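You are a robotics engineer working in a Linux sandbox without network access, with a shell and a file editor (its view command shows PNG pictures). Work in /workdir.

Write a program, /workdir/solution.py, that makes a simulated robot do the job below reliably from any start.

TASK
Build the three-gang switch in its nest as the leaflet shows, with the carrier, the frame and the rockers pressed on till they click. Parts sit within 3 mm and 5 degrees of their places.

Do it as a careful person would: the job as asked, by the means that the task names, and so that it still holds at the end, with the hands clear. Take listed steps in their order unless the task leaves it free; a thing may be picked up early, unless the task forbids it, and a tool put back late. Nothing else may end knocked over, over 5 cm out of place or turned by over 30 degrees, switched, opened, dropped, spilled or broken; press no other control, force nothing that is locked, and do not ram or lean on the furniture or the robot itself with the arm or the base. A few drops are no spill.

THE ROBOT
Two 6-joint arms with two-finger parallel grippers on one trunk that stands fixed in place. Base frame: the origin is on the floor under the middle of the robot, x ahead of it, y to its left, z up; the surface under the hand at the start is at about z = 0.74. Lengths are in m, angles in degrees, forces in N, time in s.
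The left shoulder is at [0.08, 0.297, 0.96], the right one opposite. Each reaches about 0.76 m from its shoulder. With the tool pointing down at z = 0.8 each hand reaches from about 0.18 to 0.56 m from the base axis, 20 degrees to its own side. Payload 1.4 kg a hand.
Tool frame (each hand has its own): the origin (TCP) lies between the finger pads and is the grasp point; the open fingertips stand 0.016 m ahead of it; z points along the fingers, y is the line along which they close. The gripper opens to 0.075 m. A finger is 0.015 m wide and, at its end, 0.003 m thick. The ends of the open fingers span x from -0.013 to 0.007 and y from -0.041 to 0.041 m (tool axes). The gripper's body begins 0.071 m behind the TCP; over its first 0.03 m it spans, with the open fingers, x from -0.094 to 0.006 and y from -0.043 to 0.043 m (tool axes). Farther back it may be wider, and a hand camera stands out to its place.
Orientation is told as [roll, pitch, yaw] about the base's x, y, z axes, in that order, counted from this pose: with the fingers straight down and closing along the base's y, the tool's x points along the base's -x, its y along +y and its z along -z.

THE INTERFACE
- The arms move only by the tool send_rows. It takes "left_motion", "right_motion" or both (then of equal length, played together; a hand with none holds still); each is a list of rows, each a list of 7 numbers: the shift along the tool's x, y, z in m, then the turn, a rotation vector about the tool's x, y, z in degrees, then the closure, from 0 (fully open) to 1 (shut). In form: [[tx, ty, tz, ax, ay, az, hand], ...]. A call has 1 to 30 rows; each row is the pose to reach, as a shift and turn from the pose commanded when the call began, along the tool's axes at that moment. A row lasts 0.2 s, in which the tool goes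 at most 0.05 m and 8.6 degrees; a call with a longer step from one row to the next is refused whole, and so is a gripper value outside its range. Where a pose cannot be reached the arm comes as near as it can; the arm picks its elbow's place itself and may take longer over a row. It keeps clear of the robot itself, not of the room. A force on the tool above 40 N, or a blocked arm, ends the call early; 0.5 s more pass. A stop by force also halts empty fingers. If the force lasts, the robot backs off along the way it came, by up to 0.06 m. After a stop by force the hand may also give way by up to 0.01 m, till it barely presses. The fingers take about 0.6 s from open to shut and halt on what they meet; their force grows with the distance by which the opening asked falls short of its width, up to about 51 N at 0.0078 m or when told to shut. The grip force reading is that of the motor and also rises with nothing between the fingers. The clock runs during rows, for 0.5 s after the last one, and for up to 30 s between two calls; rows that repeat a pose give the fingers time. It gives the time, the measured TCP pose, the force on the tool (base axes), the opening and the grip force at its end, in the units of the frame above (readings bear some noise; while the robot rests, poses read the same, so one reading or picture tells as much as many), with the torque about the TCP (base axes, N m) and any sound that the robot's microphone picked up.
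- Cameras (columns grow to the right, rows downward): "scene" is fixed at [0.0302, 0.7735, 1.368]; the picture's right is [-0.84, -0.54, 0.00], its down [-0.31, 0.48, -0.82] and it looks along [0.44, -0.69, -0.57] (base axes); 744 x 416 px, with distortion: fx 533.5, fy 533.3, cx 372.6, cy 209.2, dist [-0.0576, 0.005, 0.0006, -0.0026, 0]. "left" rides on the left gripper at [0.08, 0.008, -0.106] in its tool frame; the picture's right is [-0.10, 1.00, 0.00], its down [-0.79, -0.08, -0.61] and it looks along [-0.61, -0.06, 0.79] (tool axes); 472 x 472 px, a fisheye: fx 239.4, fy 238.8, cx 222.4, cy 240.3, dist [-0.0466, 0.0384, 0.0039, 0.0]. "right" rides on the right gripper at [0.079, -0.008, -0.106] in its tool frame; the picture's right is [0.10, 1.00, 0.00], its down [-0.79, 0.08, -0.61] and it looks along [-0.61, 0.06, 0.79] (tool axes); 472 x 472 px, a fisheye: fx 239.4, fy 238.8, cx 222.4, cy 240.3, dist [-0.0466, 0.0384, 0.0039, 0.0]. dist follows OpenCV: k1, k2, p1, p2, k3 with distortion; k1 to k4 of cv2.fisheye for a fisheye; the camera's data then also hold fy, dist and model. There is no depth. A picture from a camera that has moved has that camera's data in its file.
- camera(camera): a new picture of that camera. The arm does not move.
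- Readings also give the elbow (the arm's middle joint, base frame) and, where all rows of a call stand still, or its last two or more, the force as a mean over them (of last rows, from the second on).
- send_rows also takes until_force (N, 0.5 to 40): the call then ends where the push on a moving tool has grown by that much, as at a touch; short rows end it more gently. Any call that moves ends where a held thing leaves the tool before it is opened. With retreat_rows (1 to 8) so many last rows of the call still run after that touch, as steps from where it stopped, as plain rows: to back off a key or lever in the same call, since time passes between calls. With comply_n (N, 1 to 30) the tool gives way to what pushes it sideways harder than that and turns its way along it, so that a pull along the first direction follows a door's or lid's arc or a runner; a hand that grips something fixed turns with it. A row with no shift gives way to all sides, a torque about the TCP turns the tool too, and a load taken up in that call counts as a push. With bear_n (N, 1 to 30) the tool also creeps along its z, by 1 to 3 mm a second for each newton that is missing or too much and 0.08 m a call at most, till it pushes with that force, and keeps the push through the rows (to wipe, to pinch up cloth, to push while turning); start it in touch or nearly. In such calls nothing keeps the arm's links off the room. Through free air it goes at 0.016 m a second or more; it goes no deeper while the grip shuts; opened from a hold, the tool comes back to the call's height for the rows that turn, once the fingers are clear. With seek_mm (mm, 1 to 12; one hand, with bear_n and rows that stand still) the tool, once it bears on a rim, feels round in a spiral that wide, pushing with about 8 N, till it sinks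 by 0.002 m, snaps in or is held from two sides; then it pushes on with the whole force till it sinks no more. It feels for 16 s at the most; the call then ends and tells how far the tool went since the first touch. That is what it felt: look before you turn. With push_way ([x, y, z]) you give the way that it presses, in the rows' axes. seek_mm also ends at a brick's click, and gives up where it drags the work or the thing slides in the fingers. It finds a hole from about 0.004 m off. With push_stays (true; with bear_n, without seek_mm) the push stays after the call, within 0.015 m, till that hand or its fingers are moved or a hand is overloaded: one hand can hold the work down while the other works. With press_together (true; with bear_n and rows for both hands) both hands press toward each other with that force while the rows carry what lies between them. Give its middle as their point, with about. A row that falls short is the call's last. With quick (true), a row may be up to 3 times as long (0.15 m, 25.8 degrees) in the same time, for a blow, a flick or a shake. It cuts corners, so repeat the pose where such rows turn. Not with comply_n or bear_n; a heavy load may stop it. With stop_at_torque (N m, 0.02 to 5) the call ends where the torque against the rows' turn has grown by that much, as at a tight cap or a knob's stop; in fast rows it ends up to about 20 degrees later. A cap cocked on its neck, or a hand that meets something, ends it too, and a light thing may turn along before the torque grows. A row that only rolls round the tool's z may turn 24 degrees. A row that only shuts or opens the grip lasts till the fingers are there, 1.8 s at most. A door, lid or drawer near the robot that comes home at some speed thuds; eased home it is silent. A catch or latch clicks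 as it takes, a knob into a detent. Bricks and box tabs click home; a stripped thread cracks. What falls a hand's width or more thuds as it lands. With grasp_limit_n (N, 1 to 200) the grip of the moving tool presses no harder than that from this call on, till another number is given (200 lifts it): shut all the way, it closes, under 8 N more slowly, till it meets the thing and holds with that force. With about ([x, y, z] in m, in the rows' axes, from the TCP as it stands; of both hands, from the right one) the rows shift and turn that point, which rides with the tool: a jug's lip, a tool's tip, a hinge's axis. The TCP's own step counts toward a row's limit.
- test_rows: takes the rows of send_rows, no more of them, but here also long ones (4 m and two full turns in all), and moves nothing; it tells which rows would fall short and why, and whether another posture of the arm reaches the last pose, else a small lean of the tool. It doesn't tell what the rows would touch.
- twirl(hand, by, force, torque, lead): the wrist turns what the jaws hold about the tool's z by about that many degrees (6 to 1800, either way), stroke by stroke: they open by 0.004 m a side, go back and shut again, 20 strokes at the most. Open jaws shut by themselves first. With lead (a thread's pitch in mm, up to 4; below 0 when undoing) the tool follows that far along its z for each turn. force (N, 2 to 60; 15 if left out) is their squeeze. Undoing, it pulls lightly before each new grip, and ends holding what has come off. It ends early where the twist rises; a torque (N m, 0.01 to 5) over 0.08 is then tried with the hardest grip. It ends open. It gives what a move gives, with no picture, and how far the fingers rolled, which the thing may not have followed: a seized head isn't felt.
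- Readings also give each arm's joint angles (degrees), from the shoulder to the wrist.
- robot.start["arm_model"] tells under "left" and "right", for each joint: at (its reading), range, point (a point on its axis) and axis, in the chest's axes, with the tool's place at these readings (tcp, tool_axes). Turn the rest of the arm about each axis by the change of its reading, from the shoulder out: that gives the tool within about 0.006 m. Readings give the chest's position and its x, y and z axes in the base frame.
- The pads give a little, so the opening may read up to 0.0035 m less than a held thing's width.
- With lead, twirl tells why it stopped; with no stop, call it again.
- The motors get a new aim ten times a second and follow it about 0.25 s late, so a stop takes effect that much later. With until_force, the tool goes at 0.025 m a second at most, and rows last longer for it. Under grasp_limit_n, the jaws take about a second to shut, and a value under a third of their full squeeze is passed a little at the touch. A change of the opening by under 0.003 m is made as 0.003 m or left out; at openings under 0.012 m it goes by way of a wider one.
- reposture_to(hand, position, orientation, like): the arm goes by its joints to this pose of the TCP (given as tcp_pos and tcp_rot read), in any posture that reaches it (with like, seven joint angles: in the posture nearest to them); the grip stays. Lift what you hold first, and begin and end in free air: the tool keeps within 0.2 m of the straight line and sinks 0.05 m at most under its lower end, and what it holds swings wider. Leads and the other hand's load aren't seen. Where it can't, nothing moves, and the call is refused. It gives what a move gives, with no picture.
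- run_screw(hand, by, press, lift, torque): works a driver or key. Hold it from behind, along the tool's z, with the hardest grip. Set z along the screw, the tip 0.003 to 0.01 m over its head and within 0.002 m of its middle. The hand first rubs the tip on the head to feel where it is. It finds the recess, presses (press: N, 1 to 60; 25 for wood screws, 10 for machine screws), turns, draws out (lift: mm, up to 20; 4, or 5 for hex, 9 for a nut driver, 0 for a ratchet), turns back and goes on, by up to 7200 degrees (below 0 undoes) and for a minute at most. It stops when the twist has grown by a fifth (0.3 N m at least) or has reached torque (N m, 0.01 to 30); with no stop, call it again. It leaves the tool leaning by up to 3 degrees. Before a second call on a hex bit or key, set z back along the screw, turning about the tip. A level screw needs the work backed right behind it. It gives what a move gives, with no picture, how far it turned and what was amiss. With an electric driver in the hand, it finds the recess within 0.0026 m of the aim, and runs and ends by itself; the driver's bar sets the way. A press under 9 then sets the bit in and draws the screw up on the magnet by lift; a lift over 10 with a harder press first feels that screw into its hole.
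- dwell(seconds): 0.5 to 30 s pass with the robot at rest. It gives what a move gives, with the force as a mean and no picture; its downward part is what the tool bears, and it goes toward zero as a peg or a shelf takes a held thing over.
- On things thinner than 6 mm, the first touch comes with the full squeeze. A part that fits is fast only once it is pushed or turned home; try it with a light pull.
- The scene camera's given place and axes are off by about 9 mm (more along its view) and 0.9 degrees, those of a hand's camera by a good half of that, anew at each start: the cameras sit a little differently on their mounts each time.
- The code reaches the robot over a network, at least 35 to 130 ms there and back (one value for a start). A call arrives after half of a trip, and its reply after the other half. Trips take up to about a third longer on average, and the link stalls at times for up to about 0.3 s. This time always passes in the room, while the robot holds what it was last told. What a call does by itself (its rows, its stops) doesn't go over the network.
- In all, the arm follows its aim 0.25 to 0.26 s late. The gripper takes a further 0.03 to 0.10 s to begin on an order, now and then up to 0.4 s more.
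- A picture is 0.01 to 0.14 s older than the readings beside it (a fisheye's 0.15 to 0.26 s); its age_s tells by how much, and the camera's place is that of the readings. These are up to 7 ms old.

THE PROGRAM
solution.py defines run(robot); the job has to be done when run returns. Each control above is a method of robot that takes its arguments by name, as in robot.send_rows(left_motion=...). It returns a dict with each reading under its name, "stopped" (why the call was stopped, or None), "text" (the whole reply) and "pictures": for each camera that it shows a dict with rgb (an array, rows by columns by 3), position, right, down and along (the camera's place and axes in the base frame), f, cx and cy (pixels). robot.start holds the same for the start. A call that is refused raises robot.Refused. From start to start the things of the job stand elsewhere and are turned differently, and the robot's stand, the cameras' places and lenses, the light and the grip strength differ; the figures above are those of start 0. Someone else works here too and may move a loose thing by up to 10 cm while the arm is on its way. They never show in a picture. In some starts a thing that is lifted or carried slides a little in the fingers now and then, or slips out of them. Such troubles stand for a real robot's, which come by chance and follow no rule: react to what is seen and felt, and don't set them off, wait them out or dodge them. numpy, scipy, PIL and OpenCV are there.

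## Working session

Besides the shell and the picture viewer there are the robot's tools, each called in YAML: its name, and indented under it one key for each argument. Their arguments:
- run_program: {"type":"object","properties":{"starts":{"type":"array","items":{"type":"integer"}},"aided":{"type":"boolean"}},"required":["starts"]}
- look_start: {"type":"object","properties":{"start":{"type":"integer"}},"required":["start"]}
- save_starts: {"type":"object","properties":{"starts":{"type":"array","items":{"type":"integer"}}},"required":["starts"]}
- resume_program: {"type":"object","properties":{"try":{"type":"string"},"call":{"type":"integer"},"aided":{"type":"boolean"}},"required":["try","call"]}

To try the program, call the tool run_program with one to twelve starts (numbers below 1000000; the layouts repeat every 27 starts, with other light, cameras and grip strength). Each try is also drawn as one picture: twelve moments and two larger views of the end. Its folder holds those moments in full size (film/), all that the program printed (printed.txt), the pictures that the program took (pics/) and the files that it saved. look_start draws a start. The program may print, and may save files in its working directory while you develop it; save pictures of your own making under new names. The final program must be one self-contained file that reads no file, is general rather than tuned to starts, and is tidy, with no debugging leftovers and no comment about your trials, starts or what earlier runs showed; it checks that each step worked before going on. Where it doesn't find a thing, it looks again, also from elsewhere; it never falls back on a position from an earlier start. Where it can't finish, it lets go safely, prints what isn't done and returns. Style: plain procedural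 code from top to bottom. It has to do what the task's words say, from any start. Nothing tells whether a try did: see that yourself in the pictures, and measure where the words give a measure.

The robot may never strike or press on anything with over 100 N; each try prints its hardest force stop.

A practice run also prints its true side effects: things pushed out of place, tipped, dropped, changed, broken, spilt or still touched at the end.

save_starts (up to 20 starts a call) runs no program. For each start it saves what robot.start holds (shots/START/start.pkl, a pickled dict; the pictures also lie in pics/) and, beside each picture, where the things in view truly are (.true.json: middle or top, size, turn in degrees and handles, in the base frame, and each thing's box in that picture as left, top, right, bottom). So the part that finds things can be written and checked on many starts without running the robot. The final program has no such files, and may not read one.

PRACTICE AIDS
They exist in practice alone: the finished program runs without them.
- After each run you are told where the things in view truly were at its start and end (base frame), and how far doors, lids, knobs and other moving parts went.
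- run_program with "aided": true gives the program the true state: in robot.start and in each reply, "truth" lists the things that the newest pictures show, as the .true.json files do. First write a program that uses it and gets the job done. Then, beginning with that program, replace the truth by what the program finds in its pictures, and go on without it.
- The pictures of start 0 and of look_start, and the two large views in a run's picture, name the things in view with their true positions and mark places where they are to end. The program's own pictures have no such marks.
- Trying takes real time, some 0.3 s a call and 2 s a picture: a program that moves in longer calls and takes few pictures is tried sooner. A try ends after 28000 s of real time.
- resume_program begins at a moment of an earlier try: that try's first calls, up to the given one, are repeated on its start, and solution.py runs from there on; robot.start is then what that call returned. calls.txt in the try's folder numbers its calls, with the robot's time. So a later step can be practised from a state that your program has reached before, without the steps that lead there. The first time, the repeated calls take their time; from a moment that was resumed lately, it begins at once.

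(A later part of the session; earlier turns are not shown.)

```bash
cd /workdir; cat lib4.py
```

```text
from lib3 import *

# ---------------------------------------------------------------- pushing with soft joints

STIFFNESS = np.array([80, 80, 80, 10, 10, 10.0])
NONE, DOWNWARD = np.zeros(3), np.array([0, 0, -1.0])


def pushing(hand, T, force, at, shake):
    """The motor pose with which the tool, truly at T, presses with this force at that point."""
    q = inverse(hand, motor_pose(hand, T))[0]
    back = inv(forward(hand, q))
    torques = [(apply(forward(hand, q + step) @ back, at) - at) @ force / 1e-5 for step in np.eye(6) * 1e-5]
    return forward(hand, q - S.droop[hand] + torques / STIFFNESS + STICKING * shake)


def stroke(hand, stages, shake=0.6):
    """Go through stages, each the rows that it takes, a tool pose, a force and the point where that acts."""
    rows = []
    for (_, A, force_a, at_a), (count, B, force_b, at_b) in zip(stages, stages[1:]):
        for share in np.arange(1, count + 1) / count:
            rows.append(pushing(hand, blend(A, B, share), force_a + share * (force_b - force_a), at_a + share * (at_b - at_a),
                                shake * (-1) ** len(rows)))
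    return play(hand, rows)


def rise(hand, height):
    """Straight up from where the tool is."""
    T = where(hand)
    return play(hand, [motor_pose(hand, drawn_in(hand, shift(z=z) @ T)) for z in height * np.array([0, 0.1, 0.25, 0.45, 0.7, 1])])


def use(hand):
    """Get the other arm out of the way."""
    if S.working not in (hand, None):
        park(S.working, OPEN)
    S.working = hand


# ---------------------------------------------------------------- taking and laying down

def hand_for(at):
    return "left" if at[1] + 0.08 * SIDE.get(S.working, 0) > 0 else "right"


def look_at(hand, at, distance, aside=0, least_tilt=0):
    """A picture of a place from nearby, as steep as the arm's reach allows and, if it can, from aside."""
    use(hand)
    out = at - arm_base(hand)
    for share, tilt in itertools.product((1, 0.5, 0), range(least_tilt, 60, 4)):
        T = lifted(viewpoint(hand, at, np.degrees(np.arctan2(out[1], out[0])) + share * aside, tilt, distance, 12), SAFE - 0.012)
        if reachable(hand, T):
            break
    travel(hand, T, OPEN)
    return look(hand)


def note_neighbours(pic, part, moved):
    """Place the things around a part anew from the picture in which it seemed to have moved by so much."""
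    for other in without(S.loose + S.fixtures, part):
        if norm((other.pose - part.pose)[:2, 3]) < 0.06 + norm(size_of(other.kind) + size_of(part.kind)) / 2:
            T, score = max((refit(pic, other.kind, shift(*share * moved[:2]) @ other.pose, off=0.012) for share in (0, 1)),
                           key=lambda found: found[1])
            if score > 0.62 and (other.kind != part.kind or norm((T - part.pose)[:2, 3]) > 0.012):
                other.pose = T


def still_there(hand, part):
    """Look at a loose part from nearby, twice if it may have toppled, and note how it lies now."""
    at, distance = centre_of(part.kind, part.pose), 0.155 + norm(size_of(part.kind)) / 2
    pics = [look_at(hand, at, distance)]
    found = recognise(pics, part.kind, at, 0.02, True)
    if found.score < 0.62 or not part.upright:
        pics.append(look_at(hand, at, distance - 0.02, 50 * SIDE[hand] * np.sign(at[1] * SIDE[hand] - 0.3), 25))
        found = recognise(pics, part.kind, at, 0.02, False, rest_of(part))
    note("close", part.kind, "%.2f" % found.score, r1(at[:2], 3), "up %.1f" % found.pose[2, 2], r1(centre_of(part.kind, found.pose) - at, 3), part=(part.kind, found.pose))
    if found.score < 0.52:
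        return False
    part.pose, part.upright = found.pose, found.upright
    note_neighbours(pics[0], part, centre_of(part.kind, part.pose) - at)
    return True


def between_pads(held, grip):
    """The pose nearest to held that the pads allow: the grip's, but slid and turned in their plane."""
    slid = held @ grip
    x, _, z = apply(slid, TIP)
    return shift(x, 0, z) @ turn("y", np.degrees(np.arctan2(slid[0, 2], slid[2, 2]))) @ shift(*-TIP) @ inv(grip)


def fit_held(pic, kind, held, spread, reaches=(2, 1.5, 1, 1, 0.7, 0.7)):
    """Fit the part in the hand; spread counts about and along level axes at the fingertips."""
    down = pic["pose"][2, :3] @ S.mount[pic["hand"]][:3, :3].T * -1
    frame = shift(*TIP) @ turn("y", np.degrees(np.arctan2(down[0], down[2])))
    views = [(pic, S.mount[pic["hand"]], MODELS[kind], covered_in(pic))]
    held, edges = fit_edges(views, frame, spread, reaches, inv(frame) @ held)
    return (edges + shape_score(pic, kind, pic["pose"] @ inv(S.mount[pic["hand"]]) @ held)) / 2, held


def best_fit(fits):
    return max(fits, key=lambda fit: fit[0])


def roomy_gap(tool, gaps, things):
    """The first of the openings that leaves the hand room at this pose, else the one that leaves most."""
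    gaps = np.minimum(gaps, OPEN)
    tools = np.tile(tool, (len(gaps), 1, 1))
    return gaps[np.argmax(np.minimum(np.minimum(clearance(tools, gaps, things), headroom(tools, gaps)), 2.5 * MM))]


def note_grip(hand, kind, expected, reach):
    """Fit the part between the shut fingers while it still stands on its support."""
    pic, along = look(hand), where(hand)[:3, :3].T @ np.cross(where(hand)[:3, 1], DOWNWARD)
    _, held = best_fit(fit_held(pic, kind, shift(*along * slide * MM) @ expected, (0.25, 0.3, 0.25, 1.5, 0.5, 0.5))
                       for slide in range(-reach, reach + 1, 3))
    note("shut %.2f" % _, tw(held @ inv(expected)), part=(kind, where(hand) @ held))
    S.held = SimpleNamespace(kind=kind, pose=held, width=width(hand), corners=corners(HULLS[kind]).reshape(-1, 3),
                             taken_from=where(hand) @ held)
    S.held.edges = cross_edges(pic, held)


def hover(hand, part, tool, gap):
    """Bring the hand over a loose part, with the tool's pose given in the part's frame, and find the part from there."""
    use(hand)
    for _ in range(2):
        if not travel(hand, shift(z=0.026) @ part.pose @ tool, gap, ease=True):
            return False
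        pic, before = look(hand), part.pose
        T, score = refit(pic, part.kind, before, height_doubt=0.5)
        if score < 0.65:
            T, score = max((T, score), refit(pic, part.kind, before, off=0.022), key=lambda found: found[1])
        note("pre %.2f" % score, tw(inv(part.pose) @ T), part=(part.kind, T))
        if score < 0.5:
            return False
        part.pose, part.upright = T, False
        if norm((T - before)[:3, 3]) < 0.012:
            break
    return True


def drag(plan):
    """Hook the shut fingertips into a part and pull it nearer."""
    hand, part, slide = plan.hand, plan.part, plan.place @ inv(plan.part.pose)
    level = part.pose[2, 3]
    if not hover(hand, part, plan.tool, 0.008):
        return
    tool = part.pose @ plan.tool
    at, above_it = apply(tool, LOWER_TIP), shift(z=0.012) @ tool
    if settle(hand, above_it, (2 * MM, 2 * MM, 4 * MM), 0, 0, np.zeros(3)):
        stroke(hand, [(0, above_it, NONE, at), (6, tool, DOWNWARD, at), (20, shift(*plan.pull) @ tool, DOWNWARD, at + plan.pull)])
        note("dragged", r1((where(hand) - tool)[:3, 3] / MM), force_of(hand))
        part.pose = slide @ part.pose
    part.pose[2, 3] = level
    rise(hand, 0.04)


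def reachable_skew(plan, gap):
    """The skew nearest to the planned one at which the hand has reach and room for the part as it lies now, or None."""
    for more in (0, 3, -3, 6, -6, 9, -9, 12, -12):
        tool = skewed(plan.part, plan.skew + more) @ grips_of(plan.part.kind).poses[plan.grip]
        if reachable(plan.hand, tool, 4 * MM) and (not more or clearance(tool[None], gap, obstacles(plan.part))[0] > 0):
            return plan.skew + more
    return None


def take(plan):
    """Grip a loose part and lift it. Returns whether it is in the hand."""
    hand, part, kind = plan.hand, plan.part, plan.part.kind
    grip, wide = grips_of(kind).poses[plan.grip], grips_of(kind).widths[plan.grip]
    gap = roomy_gap(skewed(part, plan.skew) @ grip, opening(wide, plan.skew) + np.arange(12, -1, -3) * MM, obstacles(part))
    if plan.way == "off":
        use(hand)
        travel(hand, shift(z=0.026) @ skewed(part, plan.skew) @ grip, gap, ease=True)
    elif not hover(hand, part, inv(part.pose) @ skewed(part, plan.skew) @ grip, gap):
        return False
    skew = reachable_skew(plan, gap)
    note("skew", skew) if skew != plan.skew else None
    if skew is None:
        return False
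    goal, tight = skewed(part, skew) @ grip, np.clip((gap - wide) / 6, 0.7 * MM, 2.5 * MM)
    lead, narrow = np.zeros(3), gap if plan.way == "off" else min(gap, max(opening(wide, skew) - 4 * MM, wide + 7 * MM))
    if (settle(hand, shift(z=0.018) @ goal, (tight, tight, 4 * MM), gap, gap, lead)
            and settle(hand, goal, 1.4 * MM, gap, narrow, lead)):
        before = where(hand)
        play(hand, [S.command[hand]] * 3, 0)
        jump = (where(hand) - before)[:3, 3]
        note("off", r1((before - goal)[:3, 3] / MM), "jump", r1(jump / MM), "w %.1f" % ((width(hand) - wide) / MM))
        if width(hand) > 2 * MM if plan.way == "off" else -3.8 * MM < width(hand) - wide < (0.03 if skew else 1.5 * MM):
            now = shift(*jump[:2] / 2, max(jump[2], 0) / 2) @ skewed(part, skew)
            note_grip(hand, kind, between_pads(inv(where(hand)) @ now, grip), 12 if abs(skew) > 6 else 3)
            S.loose = without(S.loose, part)
            rise(hand, 0.035)
            return holding(hand)
        play(hand, [S.command[hand]], gap)
    rise(hand, 0.04)
    return False


def holding(hand):
    """Whether the part is still between the fingers."""
    if S.held and width(hand) < S.held.width - 2.5 * MM:
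        note("DROPPED", S.held.kind, r1(where(hand)[:3, 3], 3))
        S.held = None
    return S.held is not None


def cross_edges(pic, held):
    """The share of the held part's edges that run from finger to finger and show where they should."""
    model = MODELS[S.held.kind]
    model = picked(model, np.abs(model.ways @ held[1, :3]) > 0.9)
    _, _, _, weights, worth = match_edges(pic, inv(S.mount[pic["hand"]]) @ held, model, 0.8, covered_in(pic))
    return weights.sum() / (worth.sum() + 1e-9)


def follow_large(pic):
    """A large part shows its whole pose in every picture."""
    kind, sight = S.held.kind, centre_of(S.held.kind, S.held.pose) - S.mount[pic["hand"]][:3, 3]
    guesses = [shift(*sight * share) @ shift(*TIP) @ turn("y", pitch) @ shift(*-TIP) @ S.held.pose
               for share, pitch in itertools.product((-0.025, 0, 0.025), (-8, -4, 0, 4, 8))]
    _, held = best_fit(fit_held(pic, kind, T, (2, 2, 2, 3, 3, 3), (4, 3, 2, 1.5, 1, 1, 0.7, 0.7)) for T in guesses)
    note("held %.2f" % _, tw(inv(S.held.pose) @ held))
    S.held.pose = held


def follow(pic):
    """Follow the held part if it has slid or turned between the pads."""
    if S.held.kind in LARGE:
        return follow_large(pic)
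    kind, now = S.held.kind, cross_edges(pic, S.held.pose)
    moved = [shift(*TIP) @ shift(z=slide * MM) @ turn("y", pitch) @ shift(*-TIP) @ S.held.pose
             for slide, pitch in itertools.product((-3, 0, 3, 6), (-8, 0, 8))]
    _, held = best_fit(fit_held(pic, kind, T, (0.2, 4, 0.2, 0.7, 0.4, 1.5)) for T in moved)
    slid = now < 0.5 * S.held.edges and cross_edges(pic, held) > now + 0.25
    note("held %.2f %.2f %.2f" % (S.held.edges, now, cross_edges(pic, held)), tw(inv(shift(*TIP)) @ held @ inv(S.held.pose) @ shift(*TIP)), "SLID" * bool(slid))
    if slid:
        S.held.pose, S.held.edges = held, cross_edges(pic, held)


def let_go(hand, tool):
    """Open the fingers, as far as there is room with the tool at this pose, and rise."""
    play(hand, [reading(hand)] * 2)
    play(hand, [S.command[hand]] * 3, roomy_gap(tool, S.held.width + np.array([20, 16, 13, 11, 9, 7.5, 6]) * MM, obstacles()))
    S.held = None
    rise(hand, 0.035)


def lay_down(hand, T):
    """Put the held part on the table at T."""
    travel(hand, shift(z=0.012) @ T @ inv(S.held.pose), ease=True)
    if not holding(hand):
        return
    follow(look(hand))
    kind, tool, at = S.held.kind, T @ inv(S.held.pose), centre_of(S.held.kind, T)
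    stroke(hand, [(0, shift(z=0.012) @ tool, NONE, at), (8, tool, NONE, at), (6, shift(z=-2 * MM) @ tool, DOWNWARD, at)])
    miss = where(hand) @ S.held.pose - T
    note("laid", tw(inv(T) @ where(hand) @ S.held.pose))
    let_go(hand, tool)
    S.loose.insert(0, SimpleNamespace(kind=kind, pose=shift(*miss[:2, 3]) @ T, upright=False))


# ---------------------------------------------------------------- putting parts on their seats

def placed(model, T):
    return SimpleNamespace(**dict(vars(model), points=model.points + T[:3, 3], boxes=model.boxes + T[:3, 3]))


def nest_model():
    return joined([EMPTY_NEST] + [placed(MODELS[kind], seat_of(kind, number)) for kind, number in S.built])


def nest_seen(pic, kind=None, T=None):
    """The nest's pose as this picture shows it, perhaps with a part at T in the way. Notes in the picture whether it does."""
    covered = covered_in(pic).astype(np.uint8)
    for box in corners(HULLS[kind] + [[-1.5 * MM], [1.5 * MM]]) if kind else ():
        fill(covered, pic, inv(pic["pose"]) @ T, box)
    nest, score = fit_nest(pic, inv(pic["pose"]) @ S.nest, nest_model(), 12, covered > 0)
    note("nest %.2f" % score, nest=pic["pose"] @ nest)
    pic["shows_nest"] = score > 0.4
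    return pic["pose"] @ nest if pic["shows_nest"] else S.nest


def seat_seen(pic, seat):
    """The seat's true pose as this picture shows it."""
    return nest_seen(pic, S.held.kind, where(pic["hand"]) @ S.held.pose) @ seat


def miss_of(hand, seat):
    """The held part's pose in the frame of its seat."""
    miss = inv(seat) @ where(hand) @ S.held.pose
    note("miss", tw(miss), part=(S.held.kind, seat @ miss))
    return miss


def feel_in(hand, seat, landed):
    """Bear on the rim with the held part, circle and rock it till its chamfers take it in, and sink it."""
    fit, grip = FITS[S.held.kind], inv(S.held.pose)
    length, depth, height = np.array(fit["lead"]) * MM
    rim = seat @ shift(z=(fit["depth"] - 1) * MM + height)
    # A peg leads with its low edge, a cap trails it.
    rock_x, rock_y = np.minimum(np.degrees(0.8 * MM / np.array([depth, length])), 3) * (-1 if "press" in fit else 1)
    push = 3 if S.held.kind in LARGE else 2.2

    def stage(rows, z, down, x=0.0, y=0.0):
        T = rim @ turn("y", rock_y * x) @ turn("x", -rock_x * y) @ shift(z=z * MM - height)
        return rows, T @ grip, seat[:3, :3] @ [push * x, push * y, -down], rim[:3, 3]

    stages = [stage(0, 0, 4)] if landed else [stage(0, 5, 0), stage(4, 0, 0), stage(3, 0, 4)]
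    if not landed:
        move(hand, stages[0][1])
    for k in range(18):
        share = min(1, (k + 1) / 4, (18 - k) / 8)
        stages.append(stage(1, 0, 4, share * np.cos(k * np.pi / 3), share * np.sin(k * np.pi / 3)))
    return stroke(hand, stages + [stage(4, 1 - fit["depth"], 4)])


def raise_along_sight(hand, height):
    """Take the held part to be higher than was thought, at a place that looks the same to the camera."""
    sight = (centre_of(S.held.kind, S.held.pose) - S.mount[hand][:3, 3]) * [1, 0, 1]
    S.held.pose = shift(*sight * height / min(where(hand)[2, :3] @ sight, -0.5 * norm(sight))) @ S.held.pose
    note("anchored %.1f" % (height / MM))


def work_in(hand, seat, lead):
    """Land the held part on its rim and work it in, mending the aim by sight. Returns whether it is in.

    lead is how far beside the seat the landing is aimed; it is improved in place.
    """
    kind, anchored, last = S.held.kind, False, None
    depth, pic = FITS[kind]["depth"] * MM, look(hand)
    follow(pic)
    aim = seat_seen(pic, seat) @ shift(*lead)
    for step in range(4):
        smooth = feel_in(hand, aim, step > 0)
        if not holding(hand):
            break
        pic = look(hand)
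        seen = seat_seen(pic, seat)
        miss = miss_of(hand, seen)
        off, sunk = norm(miss[:2, 3]), depth - miss[2, 3]
        if kind in LARGE:
            follow_large(pic)
            now = miss_of(hand, seen)
            is_in = norm(now[:2, 3]) + 0.05 * abs(now[1, 0]) < (1.3 + 0.15 * step) * MM and now[2, 3] < depth
        else:
            is_in = off < 3.5 * MM and sunk > (0.36 if step and not anchored else 0.5) * depth
        if is_in:
            return True
        if not smooth or sunk < -5 * MM or off > 8 * MM:
            lead -= miss[:2, 3] * min(0.5, 2.5 * MM / off)
            break
        if step and off > 2.5 * MM and norm((miss - last)[:2, 3]) < 0.4 * off:
            lead -= 0.7 * miss[:2, 3]
            break
        if step and not anchored and off < 1.5 * MM and abs(sunk - 0.6 * MM) > 0.8 * MM and kind not in LARGE:
            raise_along_sight(hand, np.clip(sunk - 0.6 * MM, -3 * MM, 3 * MM))
            anchored = True
        aim, last = aim @ shift(*-miss[:2, 3]) @ turn("z", -yaw_of(miss) * (kind in LARGE)), miss
    return False


def put_on(hand, seat):
    """Work the held part onto its seat, given in the nest's frame. Returns whether it is on."""
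    lead = np.zeros(2)
    for _ in range(4):
        tool = S.nest @ seat @ inv(S.held.pose)
        if not reachable(hand, tool, 0):
            break
        there = travel(hand, shift(z=FITS[S.held.kind]["depth"] * MM + 0.013) @ tool, ease=True)
        if there and holding(hand) and work_in(hand, seat, lead):
            return True
        rise(hand, 0.015)
        if not holding(hand):
            break
    return False


def bear_down(hand, T, at, most):
    """Come down on a point and press it ever harder, till something clicks."""
    clicks, stages = S.clicks, [(0, shift(z=0.005) @ T, NONE, at), (4, T, NONE, at), (3, T, 4 * DOWNWARD, at)]
    move(hand, stages[0][1])
    stroke(hand, stages)
    for push in range(8, most + 1, 4):
        stages.append((4, T, push * DOWNWARD, at))
        done = stroke(hand, stages[-2:], 0.4)
        note("press", push, force_of(hand), tw(inv(T) @ where(hand)), sound())
        if not done:
            return
        if S.clicks > clicks:
            break
    stroke(hand, [stages[-1], (6, T, NONE, at)], 0)


def press_home(kind, number, force):
    """Press a part that lies on its seat with the fingertips."""
    top = seat_of(kind, number) @ shift(z=size_of(kind)[2] + 2 * MM)
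    options = [(float(strain(hand, S.nest @ T)) + tilt / 15, hand, T) for hand, flip, tilt in itertools.product(HANDS, FLIPS, range(6, 48, 3))
               for T in [top @ flip @ aimed((0, 0, 0), 0, tilt) @ shift(*-LOWER_TIP)]]
    _, hand, T = min(options, key=lambda option: option[0])
    use(hand)
    travel(hand, shift(z=0.015) @ S.nest @ T, FITS[kind].get("press", 2) * MM, ease=True)
    nest = nest_seen(look(hand), kind, S.nest @ seat_of(kind, number))
    bear_down(hand, nest @ T, (nest @ top)[:3, 3], force)
    rise(hand, 0.035)


@functools.cache
def skin_of(kind):
    """Points on the part's faces, away from their edges."""
    points = []
    for (low, high), axis, side in itertools.product(MODELS[kind].boxes, range(3), (-1, 1)):
        middle, half = (low + high) / 2, (high - low) / 2
        steps = [np.linspace(-1, 1, 1 + int(size / (1.5 * MM))) * max(size - 1.5 * MM, 0) for size in half]
        steps[axis] = [side * (half[axis] + 0.1 * MM)]
        points += list(middle + np.array(list(itertools.product(*steps))))
    return np.array(points)[::1 + len(points) // 1500]


def among_assembly(kind, T):
    """The part's model with all that may hide it when it is at T in the nest's frame."""
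    boxes = [apply(inv(T) @ P, corners(boxes)) for P, boxes in assembly(np.eye(4))]
    boxes = [np.stack([points.min(1), points.max(1)], 1) for points in boxes]
    return SimpleNamespace(**dict(vars(MODELS[kind]), boxes=np.vstack([MODELS[kind].boxes] + boxes)))


def registered(pic, kind=None, T=None):
    """The picture with its pose taken from the nest's edges, perhaps with a part at T in the way."""
    seen = nest_seen(pic, kind, T)
    return dict(pic, pose=S.nest @ inv(seen) @ pic["pose"])


def nest_views(hand, kind=None, T=None):
    """Close pictures of the whole nest from two sides."""
    use(hand)
    pics = []
    for heading in (0, -80):
        for tilt in range(20, 50, 3):
            goal = lifted(viewpoint(hand, S.nest[:3, 3], heading * SIDE[hand], tilt, 0.18, 11), SAFE - 0.012)
            if reachable(hand, goal):
                break
        travel(hand, goal, OPEN)
        pics.append(registered(look(hand), kind, T))
    return pics


def height_in(pics, kind, seat):
    """How high the part stands over its seat in these pictures; endless if it is not there."""
    fits = []
    for T in (shift(z=height * MM) @ seat for height in range(-1, 12, 2)):
        views = [(pic, pic["pose"], among_assembly(kind, T), covered_in(pic)) for pic in pics]
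        fits.append(fit_edges(views, S.nest @ T, (0.7, 0.7, 0.7, 0.3, 0.3, 1), (1.5, 1, 1, 0.7, 0.7))[::-1])
    edges, T = best_fit(fits)
    boxes = among_assembly(kind, inv(S.nest) @ T).boxes
    red, blue, _ = chroma(np.vstack([colours_at(pic, T, skin_of(kind), boxes) for pic in pics]))
    warm = np.sum(red - blue > 0.35) / (len(red) + 1)
    note("after", r1([fit[0] for fit in fits], 2), "warm %.2f" % warm, tw(inv(S.nest @ seat) @ T))
    return (inv(S.nest @ seat) @ T)[2, 3] if edges > 0.52 and (warm > 0.35 or kind in ("carrier", "toggle", "rocker")) else np.inf


def height_over_seat(kind, number):
    """Look at the seat from three sides to tell how high the part stands over it. Also returns the nest's views."""
    seat = seat_of(kind, number)
    near = registered(look(S.working), kind, S.nest @ seat)
    views = nest_views(S.working, kind, S.nest @ seat)
    return height_in([pic for pic in [near] + views if pic["shows_nest"]] or views, kind, seat), views


# ---------------------------------------------------------------- parts astray on the nest

def depths(eye, ways, T, boxes):
    """How far along each ray the nearest of the boxes at the pose T lies; endless if none does."""
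    eye, ways = apply(inv(T), eye), (ways @ T[:3, :3] + 1e-10)[:, None]
    a, b = (boxes[:, 0] - eye) / ways, (boxes[:, 1] - eye) / ways
    enters, leaves = np.minimum(a, b).max(2), np.maximum(a, b).min(2)
    return np.where(enters < leaves, enters, np.inf).min(1)


def changes(pic, before):
    """A cut-out of the nest with its rays, the assembly's depth along them, and what differs from an earlier picture."""
    patch = patch_around(pic, S.nest[:3, 3], 0.125, 280)
    u, v = np.meshgrid(*[(np.arange(patch.count) - (patch.count - 1) / 2) / patch.focal] * 2)
    eye, ways = patch.view[:3, 3], np.dstack([u, v, np.ones_like(u)]).reshape(-1, 3) @ patch.view[:3, :3].T
    far = np.min([depths(eye, ways, T, boxes) for T, boxes in assembly(S.nest)] + [(TABLE - eye[2]) / np.minimum(ways[:, 2], -0.1)], 0)
    pixels = project(before, apply(inv(before["pose"]), eye + ways * far[:, None])).reshape(*u.shape, 2)
    old, new = (np.dstack(chroma(rgb)) for rgb in (cv2.remap(balanced(before), np.float32(pixels), None, cv2.INTER_LINEAR), patch.rgb))
    # Shadows darken a little, so darkening has to be strong to count.
    more = np.maximum((new - cv2.dilate(old, np.ones((3, 3)))) / [0.1, 0.1, 0.22], (cv2.erode(old, np.ones((3, 3))) - new) / [0.1, 0.1, 0.5])
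    patch.valid &= in_view(before, pixels) & ~lookup(covered_in(before), pixels)
    for other in S.loose + S.fixtures:
        patch.valid &= shadow(patch, other.pose, HULLS[other.kind] + [[-4 * MM], [4 * MM]]) < 0.5
    solid_there = np.maximum(not_mat(patch.rgb), above(-new[..., 2], 0.6, 0.1))
    patch.changed = cv2.medianBlur(np.float32(above(more.max(2), 1, 0.3) * solid_there * patch.valid), 3)
    patch.eye, patch.ways, patch.far = eye, ways, far
    return patch


def most_changed(patches, radius):
    """The point over the nest around which most has changed in all cut-outs."""
    points = apply(S.nest, np.mgrid[-90:91:3, -60:61:3, -21:46:3].reshape(3, -1).T * MM)
    amount = np.ones(len(points))
    for patch in patches:
        sight = apply(inv(patch.view), points)
        pixels = sight[:, :2] / sight[:, 2:] * patch.focal + (patch.count - 1) / 2
        amount *= 0.1 + lookup(cv2.GaussianBlur(patch.changed, (0, 0), radius / 2 / 0.0009), pixels)
    return points[amount.argmax()]


def agreement(kind, T, samples):
    """How well the part at T, as far as the assembly does not hide it, covers just what has changed."""
    both, either = 0, 0.1 * sum(len(changed) for *_, changed in samples) / 4
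    for eye, ways, far, changed in samples:
        shows = depths(eye, ways, T, MODELS[kind].boxes) < far
        both, either = both + 2 * changed[shows].sum(), either + changed.sum() + shows.sum()
    return both / either


def astray(kind):
    """The part that has come to lie on the nest since that was last seen in order, with a score for how sure that is."""
    pics, radius = nest_views(S.in_order[0]["hand"]), norm(size_of(kind)) / 2
    patches = [changes(pic, before) for pic, before in zip(pics, S.in_order)]
    at, samples, dice = most_changed(patches, radius), [], np.random.default_rng(0)
    for patch in patches:
        aside = norm(np.cross(patch.ways, at - patch.eye), axis=1) / norm(patch.ways, axis=1)
        near = np.nonzero(patch.valid.ravel() & (aside < 1.2 * radius + 0.005))[0]
        near = dice.permutation(near)[:1200]
        samples.append((patch.eye, patch.ways[near], patch.far[near], patch.changed.ravel()[near]))
    if sum(changed.mean() for *_, changed in samples) < 0.08:
        return SimpleNamespace(score=0)
    tries = [shift(*at) @ turn("z", yaw) @ pose(rest[:3, :3]) @ shift(*-middle_of(kind))
             for rest in rests_of(kind) for yaw in yaw_of(S.nest) + np.arange(0, 180 if abs(rest[2, 2]) > 0.99 else 360, 22.5)]
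    tries = [(agreement(kind, T, samples), T) for T in tries]
    for keep, count, reach in ((40, 20, 0.004), (20, 50, 0.0025), (8, 120, 0.0012), (4, 150, 0.0006)):
        tries = sorted(tries, key=lambda found: -found[0])[:keep]
        for k, _ in itertools.product(range(len(tries)), range(count)):
            centre = shift(*centre_of(kind, tries[k][1]))
            T = centre @ twist(dice.normal(size=6) * reach / np.repeat([radius, 1.5], 3)) @ inv(centre) @ tries[k][1]
            tries[k] = best_fit([tries[k], (agreement(kind, T, samples), T)])
    fits = []
    for _, T in tries:
        level = shift(*centre_of(kind, T))
        views = [(pic, pic["pose"], among_assembly(kind, inv(S.nest) @ T), covered_in(pic)) for pic in pics]
        T, edges = fit_edges(views, level, (4, 4, 4, 1, 1, 1), (2, 1.5, 1, 1, 0.7), inv(level) @ T)
        fits.append((agreement(kind, T, samples) + 0.3 * edges, T))
    score, T = best_fit(fits)
    note("FOUND", kind, r1([fit[0] for fit in fits], 2), r1(apply(inv(S.nest), centre_of(kind, T)) / MM), "up %.2f" % T[2, 2], part=(kind, T))
    return SimpleNamespace(kind=kind, pose=T, score=score)
```

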